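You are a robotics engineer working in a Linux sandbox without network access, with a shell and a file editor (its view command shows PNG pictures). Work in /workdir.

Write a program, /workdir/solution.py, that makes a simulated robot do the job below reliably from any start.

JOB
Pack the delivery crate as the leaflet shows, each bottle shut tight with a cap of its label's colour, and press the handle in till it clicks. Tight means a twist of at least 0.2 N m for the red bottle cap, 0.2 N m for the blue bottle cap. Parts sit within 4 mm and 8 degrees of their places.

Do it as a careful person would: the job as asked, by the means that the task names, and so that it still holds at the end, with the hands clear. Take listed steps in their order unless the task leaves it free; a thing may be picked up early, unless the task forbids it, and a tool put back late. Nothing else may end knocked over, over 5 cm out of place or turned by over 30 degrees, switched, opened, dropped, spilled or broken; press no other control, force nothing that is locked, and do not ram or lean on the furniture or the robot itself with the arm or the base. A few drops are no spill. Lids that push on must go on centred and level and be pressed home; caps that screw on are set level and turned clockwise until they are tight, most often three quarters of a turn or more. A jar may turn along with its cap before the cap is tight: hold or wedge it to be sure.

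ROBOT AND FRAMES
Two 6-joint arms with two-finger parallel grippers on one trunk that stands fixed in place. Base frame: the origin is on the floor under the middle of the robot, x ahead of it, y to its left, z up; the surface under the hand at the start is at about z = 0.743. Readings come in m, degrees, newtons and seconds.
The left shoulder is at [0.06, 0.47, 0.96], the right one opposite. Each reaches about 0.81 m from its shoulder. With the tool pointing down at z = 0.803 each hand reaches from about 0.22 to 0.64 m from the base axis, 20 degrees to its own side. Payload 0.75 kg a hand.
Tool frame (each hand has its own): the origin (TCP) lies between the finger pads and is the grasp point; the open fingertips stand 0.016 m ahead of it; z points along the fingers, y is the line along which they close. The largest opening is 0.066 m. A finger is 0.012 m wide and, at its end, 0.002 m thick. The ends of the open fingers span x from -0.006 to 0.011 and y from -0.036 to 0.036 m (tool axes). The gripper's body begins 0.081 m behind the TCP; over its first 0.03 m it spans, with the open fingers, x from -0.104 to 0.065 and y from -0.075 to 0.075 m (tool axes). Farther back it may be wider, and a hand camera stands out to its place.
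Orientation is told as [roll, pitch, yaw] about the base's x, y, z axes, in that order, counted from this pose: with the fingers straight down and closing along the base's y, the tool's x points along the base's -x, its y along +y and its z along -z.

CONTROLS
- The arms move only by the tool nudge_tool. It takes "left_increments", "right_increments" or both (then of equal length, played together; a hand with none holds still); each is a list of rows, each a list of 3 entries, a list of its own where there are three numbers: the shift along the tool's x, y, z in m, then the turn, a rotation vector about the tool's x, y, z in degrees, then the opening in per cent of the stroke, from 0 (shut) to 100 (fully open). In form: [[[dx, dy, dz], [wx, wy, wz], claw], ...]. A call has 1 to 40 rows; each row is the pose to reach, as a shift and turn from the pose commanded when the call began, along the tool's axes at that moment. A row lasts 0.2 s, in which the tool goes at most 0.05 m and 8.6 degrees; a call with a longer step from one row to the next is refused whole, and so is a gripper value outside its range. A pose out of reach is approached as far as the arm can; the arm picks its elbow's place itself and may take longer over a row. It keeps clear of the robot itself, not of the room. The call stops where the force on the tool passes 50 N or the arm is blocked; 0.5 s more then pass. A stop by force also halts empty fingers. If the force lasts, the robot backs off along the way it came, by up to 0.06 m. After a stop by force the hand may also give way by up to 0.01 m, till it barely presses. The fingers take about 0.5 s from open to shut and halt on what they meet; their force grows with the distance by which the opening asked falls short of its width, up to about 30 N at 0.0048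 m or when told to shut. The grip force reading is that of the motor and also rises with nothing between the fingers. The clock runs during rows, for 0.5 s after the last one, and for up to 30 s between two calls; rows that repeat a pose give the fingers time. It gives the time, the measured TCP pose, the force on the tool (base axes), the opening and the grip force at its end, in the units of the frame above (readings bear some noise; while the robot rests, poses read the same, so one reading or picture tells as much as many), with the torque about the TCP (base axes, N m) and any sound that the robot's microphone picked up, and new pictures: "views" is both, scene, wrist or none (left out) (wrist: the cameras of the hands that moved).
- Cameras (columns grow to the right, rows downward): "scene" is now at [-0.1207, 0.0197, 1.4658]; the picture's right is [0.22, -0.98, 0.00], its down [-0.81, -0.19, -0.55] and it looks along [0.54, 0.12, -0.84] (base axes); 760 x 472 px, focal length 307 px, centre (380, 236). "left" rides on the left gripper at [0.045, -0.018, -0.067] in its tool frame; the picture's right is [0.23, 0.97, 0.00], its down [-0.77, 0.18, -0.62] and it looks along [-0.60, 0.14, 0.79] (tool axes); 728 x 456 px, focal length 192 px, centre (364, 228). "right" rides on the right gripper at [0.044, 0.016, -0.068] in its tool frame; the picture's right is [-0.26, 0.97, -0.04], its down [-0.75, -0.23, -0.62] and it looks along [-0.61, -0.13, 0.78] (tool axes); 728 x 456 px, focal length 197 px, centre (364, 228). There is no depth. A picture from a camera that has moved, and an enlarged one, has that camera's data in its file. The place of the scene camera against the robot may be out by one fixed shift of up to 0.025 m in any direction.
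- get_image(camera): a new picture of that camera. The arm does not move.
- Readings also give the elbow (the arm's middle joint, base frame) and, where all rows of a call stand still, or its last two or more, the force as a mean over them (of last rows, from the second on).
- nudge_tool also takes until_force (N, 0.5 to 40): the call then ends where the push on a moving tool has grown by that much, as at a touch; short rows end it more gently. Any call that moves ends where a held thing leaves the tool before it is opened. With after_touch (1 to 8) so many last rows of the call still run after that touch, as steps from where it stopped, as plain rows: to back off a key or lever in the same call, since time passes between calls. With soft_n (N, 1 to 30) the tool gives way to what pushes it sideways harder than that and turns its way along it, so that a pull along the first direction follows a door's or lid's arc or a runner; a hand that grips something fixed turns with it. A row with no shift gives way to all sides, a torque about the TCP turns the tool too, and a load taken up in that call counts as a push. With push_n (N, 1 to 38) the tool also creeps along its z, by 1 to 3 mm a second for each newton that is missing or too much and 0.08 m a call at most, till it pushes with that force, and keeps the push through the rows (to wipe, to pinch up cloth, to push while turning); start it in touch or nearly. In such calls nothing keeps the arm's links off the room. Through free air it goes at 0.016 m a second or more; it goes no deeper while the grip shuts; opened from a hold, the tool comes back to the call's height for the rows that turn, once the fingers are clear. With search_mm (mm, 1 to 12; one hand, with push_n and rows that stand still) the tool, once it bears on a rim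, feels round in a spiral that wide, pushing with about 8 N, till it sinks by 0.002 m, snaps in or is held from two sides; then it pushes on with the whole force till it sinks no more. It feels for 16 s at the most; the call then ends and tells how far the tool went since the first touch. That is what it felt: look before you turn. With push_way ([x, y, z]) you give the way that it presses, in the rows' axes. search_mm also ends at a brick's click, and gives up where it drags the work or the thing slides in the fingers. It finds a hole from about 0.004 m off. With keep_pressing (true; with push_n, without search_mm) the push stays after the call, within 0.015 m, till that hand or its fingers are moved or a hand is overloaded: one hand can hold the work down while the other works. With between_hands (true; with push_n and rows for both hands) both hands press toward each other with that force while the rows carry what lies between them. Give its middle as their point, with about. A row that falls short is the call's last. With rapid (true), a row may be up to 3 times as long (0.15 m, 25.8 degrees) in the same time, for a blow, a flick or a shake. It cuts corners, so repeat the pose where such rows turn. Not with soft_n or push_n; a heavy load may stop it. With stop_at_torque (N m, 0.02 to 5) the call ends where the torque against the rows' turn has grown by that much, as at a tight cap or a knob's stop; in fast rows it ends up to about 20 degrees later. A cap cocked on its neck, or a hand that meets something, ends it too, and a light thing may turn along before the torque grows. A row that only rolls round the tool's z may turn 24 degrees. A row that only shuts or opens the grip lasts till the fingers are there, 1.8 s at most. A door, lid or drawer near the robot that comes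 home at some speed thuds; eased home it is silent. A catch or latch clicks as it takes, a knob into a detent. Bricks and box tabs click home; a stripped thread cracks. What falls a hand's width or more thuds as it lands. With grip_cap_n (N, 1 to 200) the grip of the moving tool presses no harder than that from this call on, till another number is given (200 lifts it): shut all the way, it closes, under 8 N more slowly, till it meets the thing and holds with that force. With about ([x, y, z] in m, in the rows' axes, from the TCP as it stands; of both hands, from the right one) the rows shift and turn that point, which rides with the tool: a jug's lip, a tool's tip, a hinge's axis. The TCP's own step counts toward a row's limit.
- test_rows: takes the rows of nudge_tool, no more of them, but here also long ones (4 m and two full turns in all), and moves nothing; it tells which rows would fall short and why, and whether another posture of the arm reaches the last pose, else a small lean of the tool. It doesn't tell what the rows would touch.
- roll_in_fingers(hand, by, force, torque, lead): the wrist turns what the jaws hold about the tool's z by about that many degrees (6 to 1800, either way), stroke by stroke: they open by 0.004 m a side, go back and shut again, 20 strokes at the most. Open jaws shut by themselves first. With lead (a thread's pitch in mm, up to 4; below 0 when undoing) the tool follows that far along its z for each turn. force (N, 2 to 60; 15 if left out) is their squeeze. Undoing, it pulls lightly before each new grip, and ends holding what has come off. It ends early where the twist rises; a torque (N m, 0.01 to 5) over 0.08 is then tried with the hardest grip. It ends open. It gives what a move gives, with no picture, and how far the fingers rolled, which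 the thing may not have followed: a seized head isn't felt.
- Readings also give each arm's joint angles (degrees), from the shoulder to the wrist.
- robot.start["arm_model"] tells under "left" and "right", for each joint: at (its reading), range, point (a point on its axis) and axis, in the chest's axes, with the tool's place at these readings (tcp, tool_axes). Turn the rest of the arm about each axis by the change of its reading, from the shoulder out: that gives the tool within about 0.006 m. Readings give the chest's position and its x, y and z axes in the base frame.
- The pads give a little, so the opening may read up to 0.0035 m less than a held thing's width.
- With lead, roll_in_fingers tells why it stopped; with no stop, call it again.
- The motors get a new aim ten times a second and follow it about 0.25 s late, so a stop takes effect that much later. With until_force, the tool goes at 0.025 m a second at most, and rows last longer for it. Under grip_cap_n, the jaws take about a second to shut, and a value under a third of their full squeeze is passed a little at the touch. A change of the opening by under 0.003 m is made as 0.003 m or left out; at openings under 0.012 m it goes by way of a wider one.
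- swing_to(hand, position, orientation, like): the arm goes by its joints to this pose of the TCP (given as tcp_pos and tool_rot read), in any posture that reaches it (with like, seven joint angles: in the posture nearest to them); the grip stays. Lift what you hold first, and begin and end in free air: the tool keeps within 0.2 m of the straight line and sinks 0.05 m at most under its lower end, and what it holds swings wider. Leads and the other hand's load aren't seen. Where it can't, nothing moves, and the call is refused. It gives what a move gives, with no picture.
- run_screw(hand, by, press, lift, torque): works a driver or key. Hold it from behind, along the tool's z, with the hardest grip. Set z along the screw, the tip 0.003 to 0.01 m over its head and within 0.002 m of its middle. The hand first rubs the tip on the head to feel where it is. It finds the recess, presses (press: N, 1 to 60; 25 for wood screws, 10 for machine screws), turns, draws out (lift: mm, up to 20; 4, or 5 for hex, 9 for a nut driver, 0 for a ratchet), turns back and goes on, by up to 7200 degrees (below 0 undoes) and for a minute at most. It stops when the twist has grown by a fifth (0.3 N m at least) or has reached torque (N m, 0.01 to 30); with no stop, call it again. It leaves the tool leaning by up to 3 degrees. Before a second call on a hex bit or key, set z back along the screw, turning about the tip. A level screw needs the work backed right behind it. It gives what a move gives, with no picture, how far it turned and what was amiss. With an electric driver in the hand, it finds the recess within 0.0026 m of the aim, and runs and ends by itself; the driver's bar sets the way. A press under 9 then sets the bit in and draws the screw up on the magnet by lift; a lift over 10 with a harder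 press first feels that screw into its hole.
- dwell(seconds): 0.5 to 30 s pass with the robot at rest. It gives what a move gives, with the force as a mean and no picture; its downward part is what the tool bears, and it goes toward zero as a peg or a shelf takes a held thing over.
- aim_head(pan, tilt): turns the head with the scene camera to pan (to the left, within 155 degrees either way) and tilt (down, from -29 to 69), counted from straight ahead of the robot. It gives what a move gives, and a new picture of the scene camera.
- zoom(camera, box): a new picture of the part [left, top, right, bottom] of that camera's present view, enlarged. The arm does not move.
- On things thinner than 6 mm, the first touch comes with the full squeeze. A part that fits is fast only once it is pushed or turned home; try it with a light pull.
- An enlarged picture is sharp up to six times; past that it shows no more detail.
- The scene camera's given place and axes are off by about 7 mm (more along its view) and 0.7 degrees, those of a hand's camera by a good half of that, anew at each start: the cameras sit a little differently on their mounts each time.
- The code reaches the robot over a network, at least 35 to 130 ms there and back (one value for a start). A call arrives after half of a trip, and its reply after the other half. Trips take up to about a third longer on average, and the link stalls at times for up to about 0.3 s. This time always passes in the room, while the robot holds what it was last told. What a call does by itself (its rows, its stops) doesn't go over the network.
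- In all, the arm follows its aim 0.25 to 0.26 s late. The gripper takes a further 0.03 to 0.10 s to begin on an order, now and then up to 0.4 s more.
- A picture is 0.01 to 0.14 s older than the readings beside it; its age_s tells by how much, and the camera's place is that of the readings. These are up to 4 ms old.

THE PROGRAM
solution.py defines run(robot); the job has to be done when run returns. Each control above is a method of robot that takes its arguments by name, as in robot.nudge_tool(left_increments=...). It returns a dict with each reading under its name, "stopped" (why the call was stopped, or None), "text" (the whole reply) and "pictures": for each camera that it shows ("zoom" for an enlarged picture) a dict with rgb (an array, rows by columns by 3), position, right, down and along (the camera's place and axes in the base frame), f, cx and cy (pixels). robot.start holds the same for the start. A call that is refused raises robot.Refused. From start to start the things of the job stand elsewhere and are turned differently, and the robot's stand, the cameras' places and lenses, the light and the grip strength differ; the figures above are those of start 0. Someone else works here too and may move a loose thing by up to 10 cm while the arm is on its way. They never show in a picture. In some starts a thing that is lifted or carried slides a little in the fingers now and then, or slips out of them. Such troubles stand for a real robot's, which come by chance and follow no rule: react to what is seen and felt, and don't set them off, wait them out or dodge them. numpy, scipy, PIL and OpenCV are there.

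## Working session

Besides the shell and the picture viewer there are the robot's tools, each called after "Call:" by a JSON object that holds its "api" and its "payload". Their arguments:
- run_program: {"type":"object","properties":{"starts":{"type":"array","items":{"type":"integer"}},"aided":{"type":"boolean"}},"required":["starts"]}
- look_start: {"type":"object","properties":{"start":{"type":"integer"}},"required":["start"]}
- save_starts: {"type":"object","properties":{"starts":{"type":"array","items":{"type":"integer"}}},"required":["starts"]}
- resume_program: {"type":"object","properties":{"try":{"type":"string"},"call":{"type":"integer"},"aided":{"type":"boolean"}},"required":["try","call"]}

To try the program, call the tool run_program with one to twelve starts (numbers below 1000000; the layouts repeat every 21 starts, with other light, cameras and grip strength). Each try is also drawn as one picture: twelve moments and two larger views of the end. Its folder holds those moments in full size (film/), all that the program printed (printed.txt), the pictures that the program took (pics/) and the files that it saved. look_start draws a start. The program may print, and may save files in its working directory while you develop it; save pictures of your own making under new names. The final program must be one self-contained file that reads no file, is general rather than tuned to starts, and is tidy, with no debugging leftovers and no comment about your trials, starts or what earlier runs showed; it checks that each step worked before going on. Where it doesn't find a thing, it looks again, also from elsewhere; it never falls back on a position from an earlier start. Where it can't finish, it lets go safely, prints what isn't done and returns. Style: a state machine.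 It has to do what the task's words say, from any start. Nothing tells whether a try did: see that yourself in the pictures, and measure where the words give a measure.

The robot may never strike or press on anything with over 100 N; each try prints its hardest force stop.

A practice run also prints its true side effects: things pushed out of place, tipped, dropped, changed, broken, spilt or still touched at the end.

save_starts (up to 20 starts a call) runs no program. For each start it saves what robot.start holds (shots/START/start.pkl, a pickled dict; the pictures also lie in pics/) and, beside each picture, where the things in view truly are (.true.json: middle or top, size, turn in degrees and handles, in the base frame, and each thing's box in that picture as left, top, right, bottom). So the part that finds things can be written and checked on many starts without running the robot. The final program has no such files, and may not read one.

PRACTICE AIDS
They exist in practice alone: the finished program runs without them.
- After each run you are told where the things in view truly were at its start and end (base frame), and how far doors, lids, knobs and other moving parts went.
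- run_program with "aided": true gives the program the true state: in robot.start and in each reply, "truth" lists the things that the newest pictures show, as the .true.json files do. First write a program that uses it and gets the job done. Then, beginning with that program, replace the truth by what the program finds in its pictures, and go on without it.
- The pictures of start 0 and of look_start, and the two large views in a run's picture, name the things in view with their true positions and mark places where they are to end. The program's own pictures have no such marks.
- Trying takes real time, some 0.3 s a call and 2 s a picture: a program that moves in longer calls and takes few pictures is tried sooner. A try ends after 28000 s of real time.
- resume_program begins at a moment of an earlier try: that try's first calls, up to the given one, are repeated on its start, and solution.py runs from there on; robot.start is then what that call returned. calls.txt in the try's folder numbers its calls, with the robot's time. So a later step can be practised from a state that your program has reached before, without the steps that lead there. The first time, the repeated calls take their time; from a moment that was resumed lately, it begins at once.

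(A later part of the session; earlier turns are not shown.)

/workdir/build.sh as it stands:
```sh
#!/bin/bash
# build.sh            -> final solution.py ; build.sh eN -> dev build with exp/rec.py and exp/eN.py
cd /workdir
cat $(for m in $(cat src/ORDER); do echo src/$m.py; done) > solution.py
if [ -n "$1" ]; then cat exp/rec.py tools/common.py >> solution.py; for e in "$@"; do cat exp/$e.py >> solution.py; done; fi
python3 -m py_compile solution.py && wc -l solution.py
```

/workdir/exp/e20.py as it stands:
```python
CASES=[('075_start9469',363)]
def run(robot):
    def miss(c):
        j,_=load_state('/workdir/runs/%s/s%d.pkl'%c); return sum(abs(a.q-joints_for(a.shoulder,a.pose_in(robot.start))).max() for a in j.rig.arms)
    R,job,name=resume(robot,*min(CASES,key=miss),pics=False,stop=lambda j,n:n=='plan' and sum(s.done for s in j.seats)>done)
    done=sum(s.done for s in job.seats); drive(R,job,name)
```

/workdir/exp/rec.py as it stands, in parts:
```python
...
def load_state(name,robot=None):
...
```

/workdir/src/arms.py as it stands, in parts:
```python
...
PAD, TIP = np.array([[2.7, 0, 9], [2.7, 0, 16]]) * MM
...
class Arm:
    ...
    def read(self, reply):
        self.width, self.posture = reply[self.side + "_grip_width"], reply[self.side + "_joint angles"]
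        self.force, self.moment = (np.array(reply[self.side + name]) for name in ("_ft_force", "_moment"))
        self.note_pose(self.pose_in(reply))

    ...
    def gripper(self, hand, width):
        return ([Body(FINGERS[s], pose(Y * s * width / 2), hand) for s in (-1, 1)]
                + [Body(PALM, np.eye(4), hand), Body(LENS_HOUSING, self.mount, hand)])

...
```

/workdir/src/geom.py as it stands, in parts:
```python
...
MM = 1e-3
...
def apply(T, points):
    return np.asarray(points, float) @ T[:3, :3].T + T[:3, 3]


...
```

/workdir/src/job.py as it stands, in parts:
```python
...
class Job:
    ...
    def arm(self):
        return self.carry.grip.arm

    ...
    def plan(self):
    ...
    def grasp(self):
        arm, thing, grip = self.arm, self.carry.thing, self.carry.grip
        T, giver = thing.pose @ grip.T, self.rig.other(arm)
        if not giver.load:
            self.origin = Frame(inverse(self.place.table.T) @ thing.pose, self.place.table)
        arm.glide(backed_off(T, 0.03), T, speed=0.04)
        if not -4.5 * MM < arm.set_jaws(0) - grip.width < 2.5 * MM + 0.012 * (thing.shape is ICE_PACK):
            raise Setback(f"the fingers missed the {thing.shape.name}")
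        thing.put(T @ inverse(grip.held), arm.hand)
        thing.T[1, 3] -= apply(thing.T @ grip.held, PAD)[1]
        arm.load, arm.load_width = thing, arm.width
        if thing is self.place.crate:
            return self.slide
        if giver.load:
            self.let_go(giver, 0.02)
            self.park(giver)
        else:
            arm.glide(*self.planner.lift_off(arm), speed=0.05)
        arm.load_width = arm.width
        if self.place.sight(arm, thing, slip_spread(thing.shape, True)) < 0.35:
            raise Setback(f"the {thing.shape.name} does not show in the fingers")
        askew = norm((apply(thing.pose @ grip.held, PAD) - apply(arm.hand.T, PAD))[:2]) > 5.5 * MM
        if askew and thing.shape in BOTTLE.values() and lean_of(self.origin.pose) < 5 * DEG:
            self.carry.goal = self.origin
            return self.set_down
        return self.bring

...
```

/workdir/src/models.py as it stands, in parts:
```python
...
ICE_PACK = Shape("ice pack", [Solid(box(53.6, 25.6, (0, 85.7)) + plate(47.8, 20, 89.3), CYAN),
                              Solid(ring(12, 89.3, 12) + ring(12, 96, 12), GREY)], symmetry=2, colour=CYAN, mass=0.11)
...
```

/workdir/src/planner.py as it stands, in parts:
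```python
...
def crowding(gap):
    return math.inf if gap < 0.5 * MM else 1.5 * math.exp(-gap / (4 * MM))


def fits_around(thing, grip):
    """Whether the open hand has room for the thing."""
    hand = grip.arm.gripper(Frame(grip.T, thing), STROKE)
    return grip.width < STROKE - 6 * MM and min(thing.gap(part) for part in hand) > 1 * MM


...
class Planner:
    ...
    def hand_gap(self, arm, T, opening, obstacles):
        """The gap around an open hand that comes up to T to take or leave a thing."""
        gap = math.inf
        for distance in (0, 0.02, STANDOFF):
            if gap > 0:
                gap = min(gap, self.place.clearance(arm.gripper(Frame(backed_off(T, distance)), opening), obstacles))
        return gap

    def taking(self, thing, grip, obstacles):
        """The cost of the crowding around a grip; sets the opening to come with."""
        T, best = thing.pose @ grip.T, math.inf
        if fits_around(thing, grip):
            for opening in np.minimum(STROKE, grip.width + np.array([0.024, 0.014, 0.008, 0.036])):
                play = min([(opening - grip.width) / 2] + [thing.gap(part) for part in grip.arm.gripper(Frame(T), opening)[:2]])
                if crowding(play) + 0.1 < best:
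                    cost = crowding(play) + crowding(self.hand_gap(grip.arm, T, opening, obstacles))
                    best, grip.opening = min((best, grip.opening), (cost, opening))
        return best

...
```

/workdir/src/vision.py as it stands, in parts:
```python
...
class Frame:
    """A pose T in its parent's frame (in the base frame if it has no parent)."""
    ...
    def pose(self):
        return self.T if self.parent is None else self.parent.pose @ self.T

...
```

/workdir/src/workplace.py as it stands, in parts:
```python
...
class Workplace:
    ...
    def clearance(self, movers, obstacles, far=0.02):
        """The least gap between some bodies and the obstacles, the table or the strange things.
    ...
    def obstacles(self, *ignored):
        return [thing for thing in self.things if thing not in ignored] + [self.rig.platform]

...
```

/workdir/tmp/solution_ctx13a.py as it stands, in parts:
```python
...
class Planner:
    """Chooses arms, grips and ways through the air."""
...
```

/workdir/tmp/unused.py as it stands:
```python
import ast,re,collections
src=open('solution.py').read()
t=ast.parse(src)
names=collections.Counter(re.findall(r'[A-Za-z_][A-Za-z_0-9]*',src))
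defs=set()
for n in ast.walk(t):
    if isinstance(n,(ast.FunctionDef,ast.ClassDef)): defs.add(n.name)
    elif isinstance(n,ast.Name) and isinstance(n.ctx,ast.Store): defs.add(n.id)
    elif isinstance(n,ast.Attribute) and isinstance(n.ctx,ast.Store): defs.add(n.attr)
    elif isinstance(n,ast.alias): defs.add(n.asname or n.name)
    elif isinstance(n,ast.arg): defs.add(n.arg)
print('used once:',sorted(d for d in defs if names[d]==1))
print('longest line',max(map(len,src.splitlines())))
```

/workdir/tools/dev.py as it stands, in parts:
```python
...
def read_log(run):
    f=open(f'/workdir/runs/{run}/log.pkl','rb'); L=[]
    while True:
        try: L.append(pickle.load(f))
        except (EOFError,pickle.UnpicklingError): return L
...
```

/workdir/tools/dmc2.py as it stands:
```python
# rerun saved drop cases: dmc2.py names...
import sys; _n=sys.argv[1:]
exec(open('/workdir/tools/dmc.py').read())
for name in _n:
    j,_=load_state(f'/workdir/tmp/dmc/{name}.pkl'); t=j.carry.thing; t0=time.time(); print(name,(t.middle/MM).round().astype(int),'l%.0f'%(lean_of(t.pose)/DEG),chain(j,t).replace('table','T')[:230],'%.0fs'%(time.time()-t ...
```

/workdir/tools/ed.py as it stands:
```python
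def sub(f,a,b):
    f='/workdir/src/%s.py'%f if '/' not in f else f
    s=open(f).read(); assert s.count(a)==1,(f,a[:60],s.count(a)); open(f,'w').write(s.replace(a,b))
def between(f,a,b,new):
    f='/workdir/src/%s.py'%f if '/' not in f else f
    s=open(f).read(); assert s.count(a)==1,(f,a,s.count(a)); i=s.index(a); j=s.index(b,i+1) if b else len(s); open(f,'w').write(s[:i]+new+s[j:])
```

View /workdir/tmp/t3.png

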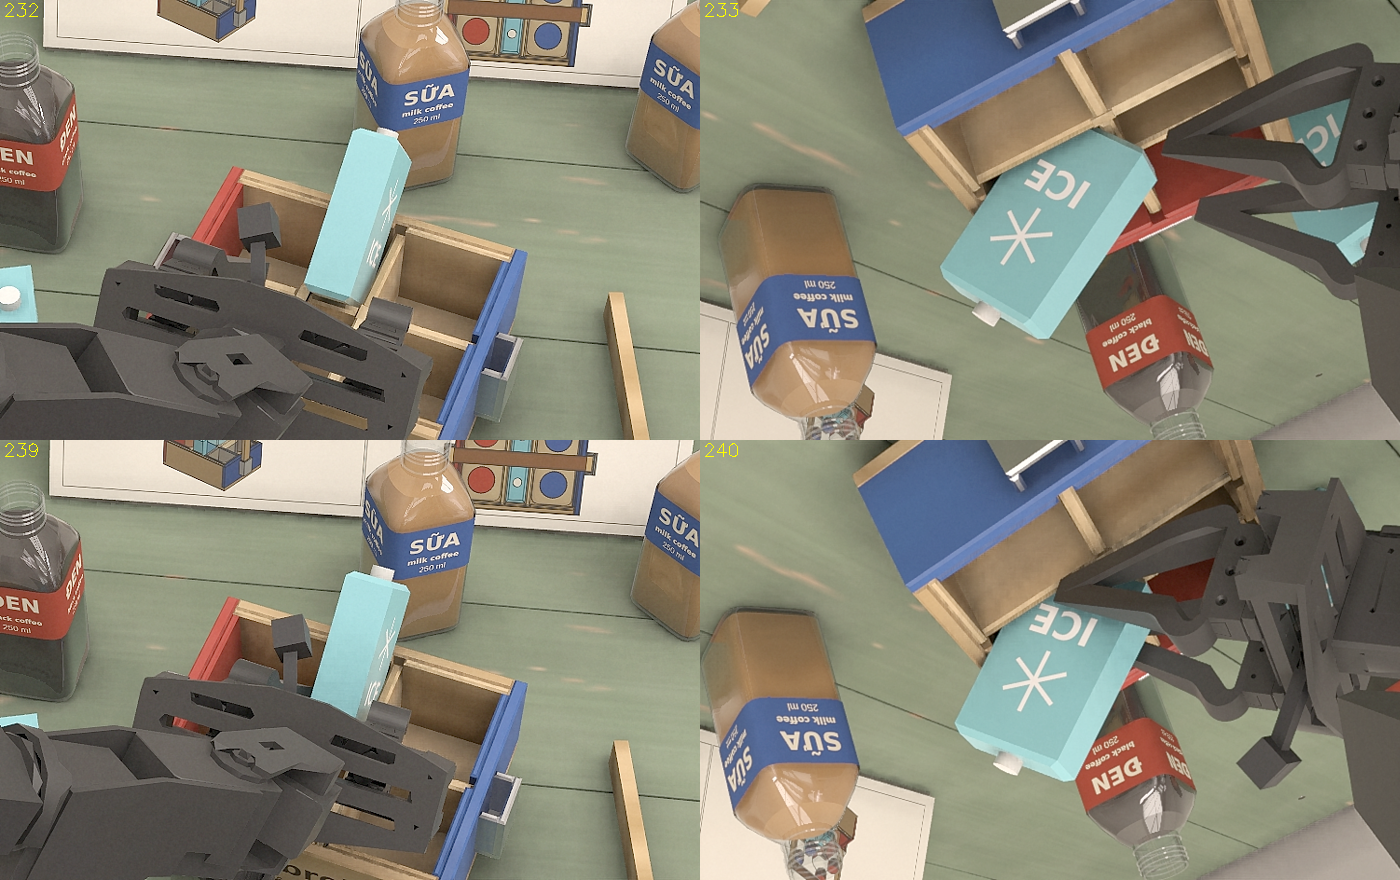

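```bash
cd /workdir && export OMP_NUM_THREADS=1 && for f in runs/0[4-7]*/trace.txt; do awk -v f=$f '/APPROACH/{k=$4; l=$0} /GRASP/{g=1} /shut/{if(g&&k=="IP"&&(($3>28&&$3<48)||$3>58))print f,l,$3; g=0}' $f; done | cut -c1-140 | tail -12
cat > tmp/t134.py <<'E'
exec(open('/workdir/tools/dev.py').read()); exec(open('/workdir/tools/dry.py').read())
j,n=load_state('/workdir/runs/077_start7/s224.pkl'); t0=time.time(); j.plan(); c=j.carry; g=c.grip; w=j.place
print('cost %.1f'%c.cost,'w',g.width,'open',g.opening,'skew',not np.allclose(g.T,g.held),'pad',apply(g.T,PAD)/MM,'%.0fs'%(time.time()-t0))
print([round(w.clearance(g.arm.gripper(Frame(c.thing.pose@g.T),o)[:2],w.obstacles(c.thing))/MM,1) for o in np.linspace(g.width,g.opening,7)])
E
python3 tmp/t134.py; PYTHONPATH=tools python3 - <<'E'
from ed import sub
sub('planner','''        """The cost of the crowding around a grip; sets the opening to come with."""
        T, best = thing.pose @ grip.T, math.inf
        if fits_around(thing, grip):
''','''        """The cost of the crowding around a grip, if its fingers shut on nothing else; sets the opening to come with."""
        T, best = thing.pose @ grip.T, math.inf
        if fits_around(thing, grip) and self.place.clearance(grip.arm.gripper(Frame(T), grip.width + 0.006)[:2], obstacles) > 0:
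''')
E
python3 tmp/t134.py
```

```text
runs/049_start4209/trace.txt 274 APPROACH left IP cost 5.2 open 62 tilt 50 50 (0, -30.8, 10) 28.3
runs/077_start7/trace.txt 227 APPROACH left IP cost 8.3 open 61 tilt 57 70 table 36.6
runs/077_start8/trace.txt 329 APPROACH left IP cost 9.1 open 66 tilt 40 51 table 59.3
cost 8.3 w 0.024962322274212738 open 0.060962322274212735 skew False pad [ 0.    0.   71.18] 3s
[np.float64(0.5), np.float64(0.5), np.float64(0.5), np.float64(1.3), np.float64(3.8), np.float64(3.8), np.float64(3.8)]
cost 8.2 w 0.024962322274212738 open 0.060962322274212735 skew False pad [ 0.    0.   71.18] 3s
[np.float64(0.5), np.float64(0.5), np.float64(0.5), np.float64(1.3), np.float64(3.8), np.float64(3.8), np.float64(3.8)]
```

```bash
cd /workdir && export OMP_NUM_THREADS=1 && PYTHONPATH=tools python3 - <<'E'
from ed import sub
sub('planner','''        """The cost of the crowding around a grip, if its fingers shut on nothing else; sets the opening to come with."""
        T, best = thing.pose @ grip.T, math.inf
        if fits_around(thing, grip) and self.place.clearance(grip.arm.gripper(Frame(T), grip.width + 0.006)[:2], obstacles) > 0:
''','''        """The cost of the crowding around a grip, open and as it shuts; sets the opening to come with."""
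        T, best = thing.pose @ grip.T, math.inf
        if fits_around(thing, grip):
            shutting = self.place.clearance(grip.arm.gripper(Frame(T), grip.width + 0.006)[:2], obstacles)
''')
sub('planner','crowding(self.hand_gap(grip.arm, T, opening, obstacles))','crowding(min(shutting, self.hand_gap(grip.arm, T, opening, obstacles)))')
sub('job','0.012 * (thing.shape is ICE_PACK):','0.012 * (not np.allclose(grip.T, grip.held)):')
E
python3 tmp/t134.py; sed -i "s/^CASES=.*/CASES=[('077_start7',224)]/" exp/e20.py; ./build.sh trace e20
```

```text
cost 8.9 w 0.024962322274212738 open 0.060962322274212735 skew False pad [ 0.    0.   71.18] 4s
[np.float64(0.5), np.float64(0.5), np.float64(0.5), np.float64(1.3), np.float64(3.8), np.float64(3.8), np.float64(3.8)]
2668 solution.py
```

Call:
{"api": "resume_program", "payload": {"try": "077_start7", "call": 224, "aided": true}}

```text
start 7: the program ran to its end; ended at 418 s after 98 calls; force stops 0; side effects: none; picture: runs/078_start7/film.png
truly, at the start (base frame, m): long divider middle [0.375, 0.288, 0.772], turned -99.0 degrees; short divider middle [0.351, 0.283, 0.772], turned 79.0 degrees; ice pack middle [0.437, 0.152, 0.788], turned 104.0 degrees; short divider middle [0.313, 0.291, 0.772], turned 79.0 degrees; ice pack middle [0.615, 0.309, 0.788], turned -143.0 degrees; black coffee bottle middle [0.457, 0.308, 0.809], turned 104.0 degrees; black coffee bottle middle [0.575, 0.169, 0.809], turned 83.0 degrees; milk coffee bottle middle [0.641, -0.048, 0.809], turned 21.0 degrees; milk coffee bottle middle [0.659, -0.216, 0.809], turned 43.0 degrees; red bottle cap middle [0.294, 0.01, 0.75], turned -155.0 degrees; red bottle cap middle [0.26, -0.192, 0.75], turned 136.0 degrees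; blue bottle cap middle [0.304, -0.081, 0.75], turned -134.0 degrees; blue bottle cap middle [0.355, 0.036, 0.75], turned 76.0 degrees; carrying handle middle [0.452, -0.262, 0.751], turned -86.0 degrees; delivery crate middle [0.475, -0.01, 0.774], turned -108.0 degrees; slotted stand middle [0.351, 0.283, 0.751], turned -101.0 degrees
truly, at the end (base frame, m): long divider middle [0.476, -0.008, 0.776], turned 73.0 degrees; short divider middle [0.481, 0.008, 0.776], turned -17.0 degrees; ice pack middle [0.506, -0.018, 0.798], turned 73.0 degrees; short divider middle [0.471, -0.024, 0.776], turned -17.0 degrees; ice pack middle [0.581, 0.323, 0.768], turned -150.0 degrees; black coffee bottle middle [0.457, 0.308, 0.809], turned 104.0 degrees; black coffee bottle middle [0.575, 0.169, 0.809], turned 83.0 degrees; milk coffee bottle middle [0.641, -0.048, 0.809], turned 21.0 degrees; milk coffee bottle middle [0.659, -0.216, 0.809], turned 43.0 degrees; red bottle cap middle [0.294, 0.01, 0.75], turned -155.0 degrees; red bottle cap middle [0.26, -0.192, 0.75], turned 136.0 degrees; blue bottle cap middle [0.304, -0.081, 0.75], turned -134.0 degrees; blue bottle cap middle [0.355, 0.036, 0.75], turned 76.0 degrees; carrying handle middle [0.452, -0.262, 0.751], turned -86.0 degrees; delivery crate middle [0.476, -0.008, 0.774], turned -107.0 degrees; leaflet middle [0.809, -0.018, 0.869], turned -91.0 degrees
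grasp: the fingers missed the ice pack
grasp: the ice pack is the other way up
```

```bash
cd /workdir && export OMP_NUM_THREADS=1 && grep -v 'move off' runs/078_start7/trace.txt | cut -c1-130 | head -50; cat > tmp/t135.py <<'E'
exec(open('/workdir/tools/dev.py').read())
L=read_log('078_start7'); last=None
for i,(n,k,r) in enumerate(L):
    s=[(t['centre'],t['yaw'],t.get('tilt')) for t in r.get('truth') or [] if 'ice' in t['name']]
    if s!=last and len(s)==2 and i<62: print(i+224,s,r.get('heard') or ''); last=s
E
python3 tmp/t135.py
```

```text
224 PLAN
227 APPROACH right IP cost 8.9 open 61 tilt 57 70 table
233 fit 0.93 ERR [-7 2 -4] 
233 GRASP
235 shut 36.6
235 !! SETBACK the fingers missed the ice pack
235 RECOVER
240 PLAN
244 APPROACH left IP cost 9.0 open 61 tilt 66 60 table
251 fit 0.79 ERR [-5 2 -4] IP[0 2.0 -0.4 0.4 -1.1 -0.3] 
251 GRASP
253 shut 24.1
258 !! SETBACK the ice pack is the other way up
258 RECOVER
259 shut 24.1
263 fit 0.89 ok IP[0.2 -0.2 1.1 -0.4 0.2 0] 
263 BRING
265 SET_DOWN
269 fit 0.94 IP[-0.7 -0.1 1.8 -0.3 0.2 -0.1] off [12.8 -2.9 -3.3 0.2 -0.1 -0.1]
271 RELEASE
278 fit 0.94 off [0 -0.1 -0.4 -0.3 0 0]
278 PLAN
281 APPROACH left IP cost 1.5 open 49 tilt 30 30 (0, 30.8, 10)
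287 fit 0.92 ok 
287 GRASP
289 shut 24.1
294 fit 0.81 ok IP[0.2 0.5 1.8 0.4 0.1 0.1] 
294 BRING
295 ENTER
299 fit 0.89 ok IP[0.3 0 -1.0 0.1 -0.4 -0.1] off [0 0.1 65.1 0.2 -0.2 0.1]
306 fit 0.87 ok IP[-0.5 -0.2 -1.1 -0.2 0.4 0.1] off [-1.6 -0.4 38.2 -0.1 0.4 -0.1]
306 SINK
315 fit 0.85 ok IP[2.5 -0.9 -0.5 -0.6 -1.8 -0.9] off [3.7 -1.1 -0.3 -0.7 -1.9 -0.7]
315 RELEASE
322 fit 0.88 ok IP[1.3 -0.3 0.1 0 0 -0.2] off [1.3 -0.3 0.1 0 0 -0.2]
322 !! end 113s cpu 27s 299 MB undone 10
224 [([0.437, 0.152, 0.788], 104.0, 0), ([0.515, -0.022, 0.825], -108.0, 53)] 
235 [([0.437, 0.152, 0.788], 104.0, 0), ([0.515, -0.02, 0.825], -107.0, 53)] 
253 [([0.437, 0.152, 0.788], 104.0, 0), ([0.516, -0.02, 0.826], -107.0, 53)] 
254 [([0.437, 0.152, 0.788], 104.0, 0), ([0.515, -0.019, 0.849], -107.0, 53)] 
264 [([0.437, 0.152, 0.788], 104.0, 0), ([0.61, 0.107, 0.949], -128.0, 72)] 
265 [([0.437, 0.152, 0.788], 104.0, 0), ([0.581, 0.327, 0.781], -149.0, 90)] 
270 [([0.437, 0.152, 0.788], 104.0, 0), ([0.579, 0.324, 0.768], -149.0, 90)] 
271 [([0.437, 0.152, 0.788], 104.0, 0), ([0.581, 0.323, 0.768], -149.0, 90)] 
272 [([0.437, 0.152, 0.788], 104.0, 0), ([0.581, 0.323, 0.768], -150.0, 90)] 
```

```bash
cd /workdir && export OMP_NUM_THREADS=1 && rm -rf runs/*/pics
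./build.sh; python3 tmp/unused.py; awk 'length>140' solution.py | wc -l; diff tmp/solution_ctx13a.py solution.py
A=$(ls tmp/dmc | grep '^\(0\|3\|6\)_' | sed 's/.pkl//'); B=$(ls tmp/dmc | grep '^\(43\|45\|48\)_' | sed 's/.pkl//')
(python3 tools/mc.py 42 53 1; python3 tools/dmc2.py $A) > tmp/x1.txt 2>&1 & (python3 tools/mc.py 53 63 1; python3 tools/dmc2.py $B) > tmp/x2.txt 2>&1; wait; grep -h 'FAIL\|NOWAY\|done\|Error' tmp/x1.txt tmp/x2.txt | cut -c1-250; cat tmp/x[12].txt | wc -l
```

```text
2487 solution.py
used once: []
longest line 140
0
904c904
<     piece = next(solid for solid in body.shape.solids if solid.colour != body.shape.colour)
---
>     piece = max(body.shape.solids, key=lambda solid: solid.colour != body.shape.colour)
1184c1184
< LYING_TOLL = 6
---
> LYING_TOLL, GRAZE = 6, 3 * MM
1526,1527c1526,1530
<         """The least gap between some bodies and the obstacles or the ground."""
<         gaps = [self.above_ground(mover.skin).min() for mover in movers]
---
>         """The least gap between some bodies and the obstacles, the table or the strange things.
> 
>         How deep a body is in a strange thing's outline is not known: it counts as a graze."""
>         skin = np.vstack([mover.skin for mover in movers])
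>         gaps = [skin[:, 2].min() - self.table.T[2, 3], max(self.above_ground(skin).min(), -GRAZE)]
1529c1532
<         for mover in movers if min(gaps) > 0 else ():
---
>         for mover in movers if gaps[0] > -2 * GRAZE else ():
1611c1614
<     They may come askew by some degrees; then the thing turns as they close."""
---
>     They may come askew by some degrees; then the thing turns about the upright as they close."""
1631c1634,1635
<            + [Pinch((0, 0, z), way, width, 3, 4) for z in (16, 45) for way, width in ((X, 53.6), (Y, 25.6))],
---
>            + [Pinch((0, 0, z), way, width, 3 + abs(skew) / 10, 4, skew) for z in (16, 45)
>               for way, width, skews in ((X, 53.6, (0, -12, 12)), (Y, 25.6, (0, -18, 18, -35, 35))) for skew in skews],
1721c1725,1727
<         for pinch, sign, angle in itertools.product(PINCHES[thing.shape], (-1, 1), angles):
---
>         up = np.eye(3)[np.abs(thing.pose[2, :3]).argmax()]
>         pinches = [pinch for pinch in PINCHES[thing.shape] if not (pinch.skew and pinch.way @ up)]
>         for pinch, sign, angle in itertools.product(pinches, (-1, 1), angles):
1725c1731
<             T, held = (upright(*np.multiply(pinch.point, MM * thing.scale), skew) @ hand for skew in (pinch.skew * DEG, 0))
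---
>             T, held = (pose(np.multiply(pinch.point, MM * thing.scale), rot(up * skew)) @ hand for skew in (pinch.skew * DEG, 0))
1760c1766
<         """The cost of the crowding around a grip; sets the opening to come with."""
---
>         """The cost of the crowding around a grip, open and as it shuts; sets the opening to come with."""
1762a1769
>             shutting = self.place.clearance(grip.arm.gripper(Frame(T), grip.width + 0.006)[:2], obstacles)
1766c1773
<                     cost = crowding(play) + crowding(self.hand_gap(grip.arm, T, opening, obstacles))
---
>                     cost = crowding(play) + crowding(min(shutting, self.hand_gap(grip.arm, T, opening, obstacles)))
2199c2206
<         if not -4.5 * MM < arm.set_jaws(0) - grip.width < 2.5 * MM + 0.012 * (thing.shape is ICE_PACK):
---
>         if not -4.5 * MM < arm.set_jaws(0) - grip.width < 2.5 * MM + 0.012 * (not np.allclose(grip.T, grip.held)):
done 11 333s
done 10 338s
86
```

```bash
cd /workdir && cp solution.py tmp/solution_ctx14a.py && rm -rf tmp/src_ctx14a && cp -r src tmp/src_ctx14a && md5sum solution.py; free -g | head -2
```

```text
8e93cda28d606649514c83c8951b3f90  solution.py
               total        used        free      shared  buff/cache   available
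Mem:               3           0           3           0           0           3
```

Call:
{"api": "run_program", "payload": {"starts": [10507,10510,10513,10517,10518,10519,10500,10503]}}

```text
start 10507: the program ran to its end; ended at 1242 s after 1065 calls; force stops 0; side effects: none; picture: runs/079_start10507/film.png
truly, at the start (base frame, m): long divider middle [0.375, 0.288, 0.772], turned -99.0 degrees; short divider middle [0.352, 0.283, 0.772], turned 79.0 degrees; ice pack middle [0.437, 0.152, 0.788], turned 104.0 degrees; short divider middle [0.313, 0.29, 0.772], turned 79.0 degrees; ice pack middle [0.615, 0.308, 0.788], turned -143.0 degrees; black coffee bottle middle [0.457, 0.307, 0.809], turned 104.0 degrees; black coffee bottle middle [0.575, 0.169, 0.809], turned 83.0 degrees; milk coffee bottle middle [0.641, -0.048, 0.809], turned 21.0 degrees; milk coffee bottle middle [0.659, -0.216, 0.809], turned 43.0 degrees; red bottle cap middle [0.294, 0.01, 0.75], turned -155.0 degrees; red bottle cap middle [0.26, -0.192, 0.75], turned 136.0 degrees; blue bottle cap middle [0.304, -0.081, 0.75], turned -134.0 degrees; blue bottle cap middle [0.355, 0.036, 0.75], turned 76.0 degrees; carrying handle middle [0.452, -0.262, 0.751], turned -86.0 degrees; delivery crate middle [0.475, -0.011, 0.774], turned -108.0 degrees; slotted stand middle [0.352, 0.283, 0.751], turned -101.0 degrees
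truly, at the end (base frame, m): ice pack middle [0.448, 0.006, 0.798], turned 61.0 degrees; ice pack middle [0.503, -0.023, 0.798], turned -119.0 degrees; black coffee bottle middle [0.471, 0.047, 0.819], turned 148.0 degrees; black coffee bottle middle [0.524, 0.018, 0.819], turned 59.0 degrees; milk coffee bottle middle [0.427, -0.034, 0.819], turned -29.0 degrees; milk coffee bottle middle [0.479, -0.064, 0.819], turned 59.0 degrees; red bottle cap middle [0.524, 0.018, 0.88], turned 126.0 degrees; red bottle cap middle [0.471, 0.047, 0.88], turned -139.0 degrees; blue bottle cap middle [0.479, -0.064, 0.88], turned 114.0 degrees; blue bottle cap middle [0.427, -0.034, 0.88], turned -30.0 degrees; carrying handle middle [0.475, -0.008, 0.852], turned 61.0 degrees; red drip filter middle [0.364, -0.452, 0.772], turned -56.0 degrees; blue drip filter middle [0.257, -0.403, 0.772], turned -106.0 degrees; gold filter lid middle [0.269, -0.506, 0.756], turned -87.0 degrees; slotted stand middle [0.351, 0.283, 0.751], turned -101.0 degrees; blue filter lid middle [0.384, -0.54, 0.756], turned -62.0 degrees
the red cap is tight at 0.49 N m
the red cap is tight at 0.73 N m
the blue cap is tight at 0.81 N m
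the blue cap is tight at 0.65 N m
the handle has clicked in
the crate is packed

start 10510: the program ran to its end; ended at 1372 s after 1232 calls; force stops 0; side effects: none; picture: runs/079_start10510/film.png
truly, at the start (base frame, m): long divider middle [0.411, 0.226, 0.764], turned 107.0 degrees; short divider middle [0.371, 0.214, 0.764], turned 107.0 degrees; ice pack middle [0.539, -0.299, 0.782], turned 54.0 degrees; short divider middle [0.331, 0.202, 0.764], turned 107.0 degrees; ice pack middle [0.66, -0.049, 0.782], turned -20.0 degrees; black coffee bottle middle [0.679, 0.199, 0.804], turned 3.0 degrees; black coffee bottle middle [0.655, -0.159, 0.804], turned -79.0 degrees; milk coffee bottle middle [0.656, -0.295, 0.804], turned 8.0 degrees; milk coffee bottle middle [0.527, 0.284, 0.804], turned -117.0 degrees; red bottle cap middle [0.517, 0.175, 0.74], turned -153.0 degrees; red bottle cap middle [0.324, 0.03, 0.74], turned -179.0 degrees; blue bottle cap middle [0.369, -0.098, 0.74], turned -91.0 degrees; blue bottle cap middle [0.51, -0.133, 0.74], turned 111.0 degrees; carrying handle middle [0.392, -0.264, 0.742], turned -85.0 degrees; slotted stand middle [0.371, 0.214, 0.742], turned -73.0 degrees; delivery crate middle [0.527, 0.017, 0.766], turned -117.0 degrees
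truly, at the end (base frame, m): ice pack middle [0.557, 0.005, 0.792], turned 63.0 degrees; ice pack middle [0.5, 0.034, 0.792], turned -117.0 degrees; black coffee bottle middle [0.522, 0.079, 0.814], turned -30.0 degrees; black coffee bottle middle [0.58, 0.049, 0.814], turned -119.0 degrees; milk coffee bottle middle [0.535, -0.04, 0.814], turned 61.0 degrees; milk coffee bottle middle [0.477, -0.01, 0.814], turned 150.0 degrees; red bottle cap middle [0.522, 0.079, 0.88], turned 48.0 degrees; red bottle cap middle [0.58, 0.049, 0.88], turned 100.0 degrees; blue bottle cap middle [0.535, -0.04, 0.88], turned -175.0 degrees; blue bottle cap middle [0.477, -0.01, 0.88], turned -79.0 degrees; carrying handle middle [0.528, 0.02, 0.85], turned 63.0 degrees; blue drip filter middle [0.337, -0.426, 0.76], turned -92.0 degrees; red drip filter middle [0.442, -0.43, 0.76], turned -92.0 degrees; gold filter lid middle [0.295, -0.542, 0.746], turned -145.0 degrees; blue filter lid middle [0.467, -0.524, 0.746], turned -129.0 degrees; slotted stand middle [0.371, 0.214, 0.742], turned -73.0 degrees
the red cap is tight at 0.67 N m
the blue cap is tight at 0.66 N m
the blue cap is tight at 0.81 N m
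the red cap is tight at 0.60 N m
the handle has clicked in
the crate is packed

start 10513: the program ran to its end; ended at 1137 s after 953 calls; force stops 0; side effects: none; picture: runs/079_start10513/film.png
truly, at the start (base frame, m): long divider middle [0.374, 0.257, 0.763], turned 66.0 degrees; short divider middle [0.34, 0.272, 0.763], turned 66.0 degrees; ice pack middle [0.471, -0.261, 0.779], turned -177.0 degrees; short divider middle [0.306, 0.287, 0.763], turned 66.0 degrees; ice pack middle [0.452, 0.275, 0.779], turned -159.0 degrees; black coffee bottle middle [0.543, -0.028, 0.798], turned -1.0 degrees; black coffee bottle middle [0.505, 0.141, 0.798], turned 169.0 degrees; milk coffee bottle middle [0.319, 0.448, 0.798], turned -81.0 degrees; milk coffee bottle middle [0.6, -0.118, 0.798], turned 107.0 degrees; red bottle cap middle [0.258, 0.124, 0.742], turned 146.0 degrees; red bottle cap middle [0.292, 0.075, 0.742], turned -81.0 degrees; blue bottle cap middle [0.212, -0.029, 0.742], turned -57.0 degrees; carrying handle middle [0.399, -0.132, 0.743], turned -86.0 degrees; delivery crate middle [0.393, 0.085, 0.765], turned -83.0 degrees; slotted stand middle [0.34, 0.272, 0.743], turned -114.0 degrees; leaflet middle [0.696, 0.191, 0.858], turned -84.0 degrees
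truly, at the end (base frame, m): long divider middle [0.394, 0.085, 0.766], turned 97.0 degrees; short divider middle [0.395, 0.07, 0.766], turned -173.0 degrees; ice pack middle [0.365, 0.082, 0.788], turned -83.0 degrees; short divider middle [0.391, 0.1, 0.766], turned -173.0 degrees; ice pack middle [0.422, 0.089, 0.788], turned -83.0 degrees; black coffee bottle middle [0.36, 0.125, 0.808], turned 6.0 degrees; black coffee bottle middle [0.417, 0.133, 0.808], turned -175.0 degrees; milk coffee bottle middle [0.428, 0.044, 0.808], turned -85.0 degrees; milk coffee bottle middle [0.37, 0.037, 0.808], turned 95.0 degrees; red bottle cap middle [0.417, 0.133, 0.867], turned 76.0 degrees; red bottle cap middle [0.36, 0.125, 0.867], turned 43.0 degrees; blue bottle cap middle [0.37, 0.037, 0.867], turned 29.0 degrees; blue bottle cap middle [0.428, 0.044, 0.867], turned 7.0 degrees; carrying handle middle [0.393, 0.085, 0.84], turned 97.0 degrees; red drip filter middle [0.407, -0.355, 0.763], turned -76.0 degrees; blue drip filter middle [0.264, -0.379, 0.763], turned -116.0 degrees
the blue cap is tight at 0.59 N m
the blue cap is tight at 0.53 N m
the red cap is tight at 0.59 N m
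the red cap is tight at 0.78 N m
the handle has clicked in
the crate is packed

start 10517: the program ran to its end; ended at 1460 s after 1287 calls; force stops 0; side effects: none; picture: runs/079_start10517/film.png
truly, at the start (base frame, m): long divider middle [0.396, 0.295, 0.762], turned 52.0 degrees; short divider middle [0.354, 0.327, 0.767], turned 53.0 degrees; ice pack middle [0.282, 0.178, 0.783], turned -52.0 degrees; short divider middle [0.299, 0.345, 0.762], turned 55.0 degrees; ice pack middle [0.55, -0.155, 0.783], turned -149.0 degrees; black coffee bottle middle [0.434, 0.172, 0.803], turned 95.0 degrees; black coffee bottle middle [0.647, -0.195, 0.803], turned -127.0 degrees; milk coffee bottle middle [0.609, -0.057, 0.803], turned 32.0 degrees; milk coffee bottle middle [0.61, 0.18, 0.803], turned -164.0 degrees; red bottle cap middle [0.262, -0.135, 0.746], turned -25.0 degrees; red bottle cap middle [0.312, 0.028, 0.746], turned -175.0 degrees; blue bottle cap middle [0.649, 0.115, 0.746], turned 167.0 degrees; blue bottle cap middle [0.29, -0.048, 0.746], turned -107.0 degrees; carrying handle middle [0.415, -0.233, 0.748], turned -67.0 degrees; delivery crate middle [0.424, 0.013, 0.769], turned -110.0 degrees; slotted stand middle [0.354, 0.327, 0.748], turned -127.0 degrees
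truly, at the end (base frame, m): long divider middle [0.427, 0.013, 0.771], turned -112.0 degrees; ice pack middle [0.454, 0.002, 0.793], turned 68.0 degrees; ice pack middle [0.399, 0.025, 0.793], turned 68.0 degrees; black coffee bottle middle [0.417, 0.067, 0.813], turned -25.0 degrees; black coffee bottle middle [0.471, 0.045, 0.813], turned -114.0 degrees; milk coffee bottle middle [0.383, -0.017, 0.813], turned -25.0 degrees; milk coffee bottle middle [0.437, -0.039, 0.813], turned 156.0 degrees; red bottle cap middle [0.417, 0.067, 0.872], turned -124.0 degrees; red bottle cap middle [0.471, 0.045, 0.872], turned 11.0 degrees; blue bottle cap middle [0.383, -0.017, 0.872], turned -19.0 degrees; blue bottle cap middle [0.437, -0.039, 0.872], turned 115.0 degrees; carrying handle middle [0.427, 0.014, 0.846], turned 68.0 degrees; blue drip filter middle [0.279, -0.424, 0.769], turned -117.0 degrees; slotted stand middle [0.35, 0.33, 0.748], turned -128.0 degrees; red drip filter middle [0.437, -0.424, 0.769], turned -61.0 degrees; gold filter lid middle [0.349, -0.494, 0.753], turned -45.0 degrees
sink: the short divider cannot be put there as it lies in the fingers
bring: the left arm was stopped: stopped in row 5 (left hand): the held thing left the tool; the commanded pose is now the measured one
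the red cap is tight at 0.68 N m
the blue cap is tight at 0.70 N m
the blue cap is tight at 0.55 N m
the red cap is tight at 0.62 N m
the handle has clicked in
the crate is packed

start 10518: the program ran to its end; ended at 1304 s after 1137 calls; force stops 0; side effects: none; picture: runs/079_start10518/film.png
truly, at the start (base frame, m): long divider middle [0.336, 0.318, 0.762], turned 97.0 degrees; short divider middle [0.298, 0.313, 0.762], turned 97.0 degrees; ice pack middle [0.718, -0.101, 0.778], turned -10.0 degrees; short divider middle [0.26, 0.309, 0.762], turned 97.0 degrees; ice pack middle [0.661, -0.053, 0.778], turned -99.0 degrees; black coffee bottle middle [0.628, 0.279, 0.798], turned -72.0 degrees; black coffee bottle middle [0.612, 0.067, 0.798], turned 47.0 degrees; milk coffee bottle middle [0.433, 0.398, 0.798], turned 85.0 degrees; milk coffee bottle middle [0.497, 0.325, 0.798], turned -107.0 degrees; red bottle cap middle [0.37, 0.071, 0.741], turned -13.0 degrees; red bottle cap middle [0.312, 0.423, 0.741], turned -99.0 degrees; blue bottle cap middle [0.368, 0.155, 0.741], turned -59.0 degrees; blue bottle cap middle [0.399, -0.024, 0.741], turned 168.0 degrees; carrying handle middle [0.444, -0.146, 0.742], turned -70.0 degrees; delivery crate middle [0.498, 0.164, 0.764], turned -85.0 degrees; slotted stand middle [0.298, 0.313, 0.742], turned -83.0 degrees
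truly, at the end (base frame, m): short divider middle [0.498, 0.148, 0.766], turned -14.0 degrees; ice pack middle [0.473, 0.171, 0.788], turned 77.0 degrees; short divider middle [0.505, 0.179, 0.766], turned -14.0 degrees; ice pack middle [0.53, 0.157, 0.788], turned 76.0 degrees; black coffee bottle middle [0.541, 0.201, 0.808], turned -106.0 degrees; black coffee bottle middle [0.483, 0.216, 0.808], turned 77.0 degrees; milk coffee bottle middle [0.462, 0.127, 0.808], turned 77.0 degrees; milk coffee bottle middle [0.52, 0.113, 0.808], turned 166.0 degrees; red bottle cap middle [0.541, 0.201, 0.868], turned -160.0 degrees; red bottle cap middle [0.483, 0.216, 0.868], turned 12.0 degrees; blue bottle cap middle [0.52, 0.113, 0.868], turned 64.0 degrees; blue bottle cap middle [0.462, 0.127, 0.868], turned 38.0 degrees; carrying handle middle [0.501, 0.164, 0.841], turned 77.0 degrees; blue drip filter middle [0.407, -0.324, 0.764], turned -84.0 degrees; slotted stand middle [0.296, 0.314, 0.742], turned -83.0 degrees; gold filter lid middle [0.442, -0.424, 0.747], turned -117.0 degrees
the blue cap is tight at 0.57 N m
the blue cap is tight at 0.39 N m
the red cap is tight at 0.77 N m
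the red cap is tight at 0.60 N m
the handle has clicked in
the crate is packed

start 10519: the program ran to its end; ended at 1225 s after 1059 calls; force stops 0; side effects: none; picture: runs/079_start10519/film.png
truly, at the start (base frame, m): long divider middle [0.505, 0.209, 0.773], turned -132.0 degrees; short divider middle [0.473, 0.238, 0.773], turned 48.0 degrees; ice pack middle [0.621, 0.016, 0.792], turned 31.0 degrees; short divider middle [0.442, 0.267, 0.773], turned 48.0 degrees; ice pack middle [0.601, -0.13, 0.792], turned 178.0 degrees; black coffee bottle middle [0.622, 0.194, 0.814], turned -117.0 degrees; black coffee bottle middle [0.514, -0.301, 0.814], turned 50.0 degrees; milk coffee bottle middle [0.656, -0.326, 0.814], turned -49.0 degrees; milk coffee bottle middle [0.693, 0.088, 0.814], turned -83.0 degrees; red bottle cap middle [0.304, -0.052, 0.749], turned 68.0 degrees; red bottle cap middle [0.282, 0.053, 0.749], turned 155.0 degrees; blue bottle cap middle [0.371, 0.142, 0.749], turned -7.0 degrees; blue bottle cap middle [0.235, -0.189, 0.749], turned -3.0 degrees; carrying handle middle [0.36, -0.279, 0.751], turned -104.0 degrees; gold drip filter middle [0.446, -0.479, 0.77], turned -128.0 degrees; red drip filter middle [0.32, -0.44, 0.77], turned -103.0 degrees
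truly, at the end (base frame, m): long divider middle [0.437, -0.04, 0.778], turned 84.0 degrees; short divider middle [0.438, -0.022, 0.778], turned -6.0 degrees; ice pack middle [0.403, -0.036, 0.802], turned 85.0 degrees; short divider middle [0.435, -0.057, 0.778], turned 174.0 degrees; ice pack middle [0.47, -0.042, 0.802], turned 84.0 degrees; black coffee bottle middle [0.475, 0.008, 0.825], turned -98.0 degrees; black coffee bottle middle [0.408, 0.014, 0.825], turned 82.0 degrees; milk coffee bottle middle [0.465, -0.094, 0.825], turned -8.0 degrees; milk coffee bottle middle [0.399, -0.088, 0.825], turned -99.0 degrees; red bottle cap middle [0.408, 0.014, 0.893], turned -75.0 degrees; red bottle cap middle [0.475, 0.008, 0.893], turned 103.0 degrees; blue bottle cap middle [0.399, -0.088, 0.893], turned -60.0 degrees; blue bottle cap middle [0.465, -0.094, 0.893], turned 110.0 degrees; carrying handle middle [0.437, -0.04, 0.862], turned 84.0 degrees; red drip filter middle [0.32, -0.44, 0.77], turned -103.0 degrees; blue drip filter middle [0.218, -0.416, 0.77], turned -103.0 degrees
the red cap is tight at 0.76 N m
the red cap is tight at 0.66 N m
the blue cap is tight at 0.81 N m
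the blue cap is tight at 0.57 N m
the handle has clicked in
the crate is packed

start 10500: the program ran to its end; ended at 1165 s after 1040 calls; force stops 0; side effects: none; picture: runs/079_start10500/film.png
truly, at the start (base frame, m): long divider middle [0.394, 0.232, 0.775], turned -102.0 degrees; short divider middle [0.354, 0.241, 0.775], turned 78.0 degrees; ice pack middle [0.482, 0.37, 0.792], turned -169.0 degrees; short divider middle [0.314, 0.249, 0.775], turned -102.0 degrees; ice pack middle [0.618, 0.081, 0.792], turned -132.0 degrees; black coffee bottle middle [0.655, 0.202, 0.814], turned -157.0 degrees; black coffee bottle middle [0.603, 0.273, 0.814], turned -136.0 degrees; milk coffee bottle middle [0.663, -0.086, 0.814], turned 57.0 degrees; milk coffee bottle middle [0.534, -0.224, 0.814], turned 103.0 degrees; red bottle cap middle [0.541, 0.193, 0.752], turned -50.0 degrees; red bottle cap middle [0.357, 0.447, 0.752], turned -148.0 degrees; blue bottle cap middle [0.37, -0.092, 0.752], turned -2.0 degrees; blue bottle cap middle [0.345, -0.036, 0.752], turned -106.0 degrees; carrying handle middle [0.393, -0.231, 0.754], turned -95.0 degrees; delivery crate middle [0.481, 0.056, 0.777], turned -91.0 degrees; slotted stand middle [0.354, 0.241, 0.754], turned -102.0 degrees
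truly, at the end (base frame, m): long divider middle [0.483, 0.054, 0.779], turned -92.0 degrees; short divider middle [0.482, 0.037, 0.779], turned 178.0 degrees; ice pack middle [0.515, 0.053, 0.803], turned -93.0 degrees; ice pack middle [0.451, 0.056, 0.803], turned -92.0 degrees; black coffee bottle middle [0.453, 0.104, 0.824], turned 175.0 degrees; black coffee bottle middle [0.516, 0.102, 0.824], turned 176.0 degrees; milk coffee bottle middle [0.449, 0.007, 0.824], turned 87.0 degrees; milk coffee bottle middle [0.513, 0.004, 0.824], turned 86.0 degrees; red bottle cap middle [0.516, 0.102, 0.889], turned -89.0 degrees; red bottle cap middle [0.453, 0.104, 0.889], turned -128.0 degrees; blue bottle cap middle [0.449, 0.007, 0.889], turned -114.0 degrees; blue bottle cap middle [0.513, 0.004, 0.889], turned 171.0 degrees; carrying handle middle [0.483, 0.054, 0.86], turned 88.0 degrees; blue drip filter middle [0.316, -0.397, 0.773], turned -96.0 degrees; red drip filter middle [0.436, -0.393, 0.773], turned -91.0 degrees; gold filter lid middle [0.33, -0.493, 0.758], turned -96.0 degrees
the blue cap is tight at 0.53 N m
the blue cap is tight at 0.67 N m
the red cap is tight at 0.56 N m
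the red cap is tight at 0.63 N m
the handle has clicked in
the crate is packed

start 10503: the program ran to its end; ended at 1099 s after 982 calls; force stops 0; side effects: none; picture: runs/079_start10503/film.png
truly, at the start (base frame, m): long divider middle [0.355, 0.293, 0.77], turned 79.0 degrees; short divider middle [0.316, 0.301, 0.77], turned 79.0 degrees; ice pack middle [0.47, 0.313, 0.787], turned -149.0 degrees; short divider middle [0.278, 0.309, 0.77], turned -101.0 degrees; ice pack middle [0.527, 0.448, 0.787], turned 4.0 degrees; black coffee bottle middle [0.463, -0.052, 0.808], turned -69.0 degrees; black coffee bottle middle [0.615, -0.177, 0.808], turned 80.0 degrees; milk coffee bottle middle [0.309, 0.004, 0.808], turned -90.0 degrees; milk coffee bottle middle [0.595, 0.062, 0.808], turned 12.0 degrees; red bottle cap middle [0.246, -0.008, 0.748], turned -90.0 degrees; red bottle cap middle [0.252, 0.063, 0.748], turned -83.0 degrees; blue bottle cap middle [0.266, 0.194, 0.748], turned -89.0 degrees; blue bottle cap middle [0.406, 0.389, 0.748], turned -165.0 degrees; carrying handle middle [0.312, -0.161, 0.75], turned -92.0 degrees; slotted stand middle [0.316, 0.301, 0.75], turned -101.0 degrees; delivery crate middle [0.46, 0.152, 0.772], turned -43.0 degrees
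truly, at the end (base frame, m): short divider middle [0.469, 0.14, 0.774], turned -135.0 degrees; ice pack middle [0.479, 0.173, 0.797], turned -45.0 degrees; ice pack middle [0.436, 0.13, 0.797], turned 135.0 degrees; black coffee bottle middle [0.445, 0.207, 0.818], turned -136.0 degrees; black coffee bottle middle [0.402, 0.164, 0.818], turned 132.0 degrees; milk coffee bottle middle [0.513, 0.141, 0.818], turned -46.0 degrees; milk coffee bottle middle [0.469, 0.096, 0.818], turned 45.0 degrees; red bottle cap middle [0.402, 0.164, 0.881], turned -152.0 degrees; red bottle cap middle [0.445, 0.207, 0.881], turned -143.0 degrees; blue bottle cap middle [0.469, 0.096, 0.881], turned 93.0 degrees; blue bottle cap middle [0.513, 0.141, 0.881], turned -14.0 degrees; carrying handle middle [0.457, 0.152, 0.852], turned 136.0 degrees; red drip filter middle [0.388, -0.344, 0.771], turned -89.0 degrees; blue drip filter middle [0.248, -0.362, 0.771], turned -94.0 degrees; gold filter lid middle [0.3, -0.446, 0.754], turned -89.0 degrees; blue filter lid middle [0.413, -0.445, 0.754], turned -62.0 degrees
the blue cap is tight at 0.80 N m
the blue cap is tight at 0.71 N m
the red cap is tight at 0.84 N m
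the red cap is tight at 0.94 N m
the handle has clicked in
the crate is packed
```

```bash
cd /workdir && cat tools/ends.py | head -30; python3 tools/ends.py tmp/t4.png 079_; head -5 tools/judge.py; ls runs/079_start10517
```

```text
# last scene-camera zoom of each run
import sys,glob,cv2,json,numpy as np,os
out=sys.argv[1]; ims=[]
for d in sorted(x for p in sys.argv[2:] for x in glob.glob(f'/workdir/runs/{p}*')):
    z=sorted(glob.glob(d+'/pics/*_zoom.png'),key=lambda f:int(os.path.basename(f).split('_')[0]))
    def high(f):
        j=json.load(open(f[:-3]+'json')); p=j.get('position') or j.get('pos'); return p[2]>1.35
    f=next((f for f in z[::-1] if high(f)),z[-1])
    im=cv2.imread(f); s=480/im.shape[1]; im=cv2.resize(im,None,fx=s,fy=s,interpolation=cv2.INTER_AREA)
    im=cv2.copyMakeBorder(im,0,max(0,305-im.shape[0]),0,0,0)[:305]
    cv2.putText(im,d.split('start')[-1]+' '+os.path.basename(f),(3,16),0,0.6,(0,255,255),2); ims.append(im)
while len(ims)%3: ims.append(np.zeros_like(ims[0]))
cv2.imwrite(out,np.vstack([np.hstack(ims[i:i+3]) for i in range(0,len(ims),3)]))
# aided runs: worst offset (mm) and turn (deg) of each kind of part from its place, by the truth at the end
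from dev import *
import glob
for run in sorted((os.path.basename(d) for p in sys.argv[1:] for d in glob.glob(f'../runs/{p}*'))):
    L=read_log(run); s=SCALES[int(run.split('start')[1])%21]; T=L[-1][2]['truth']
calls.txt
film
film.png
pics
printed.txt
solution.py
```

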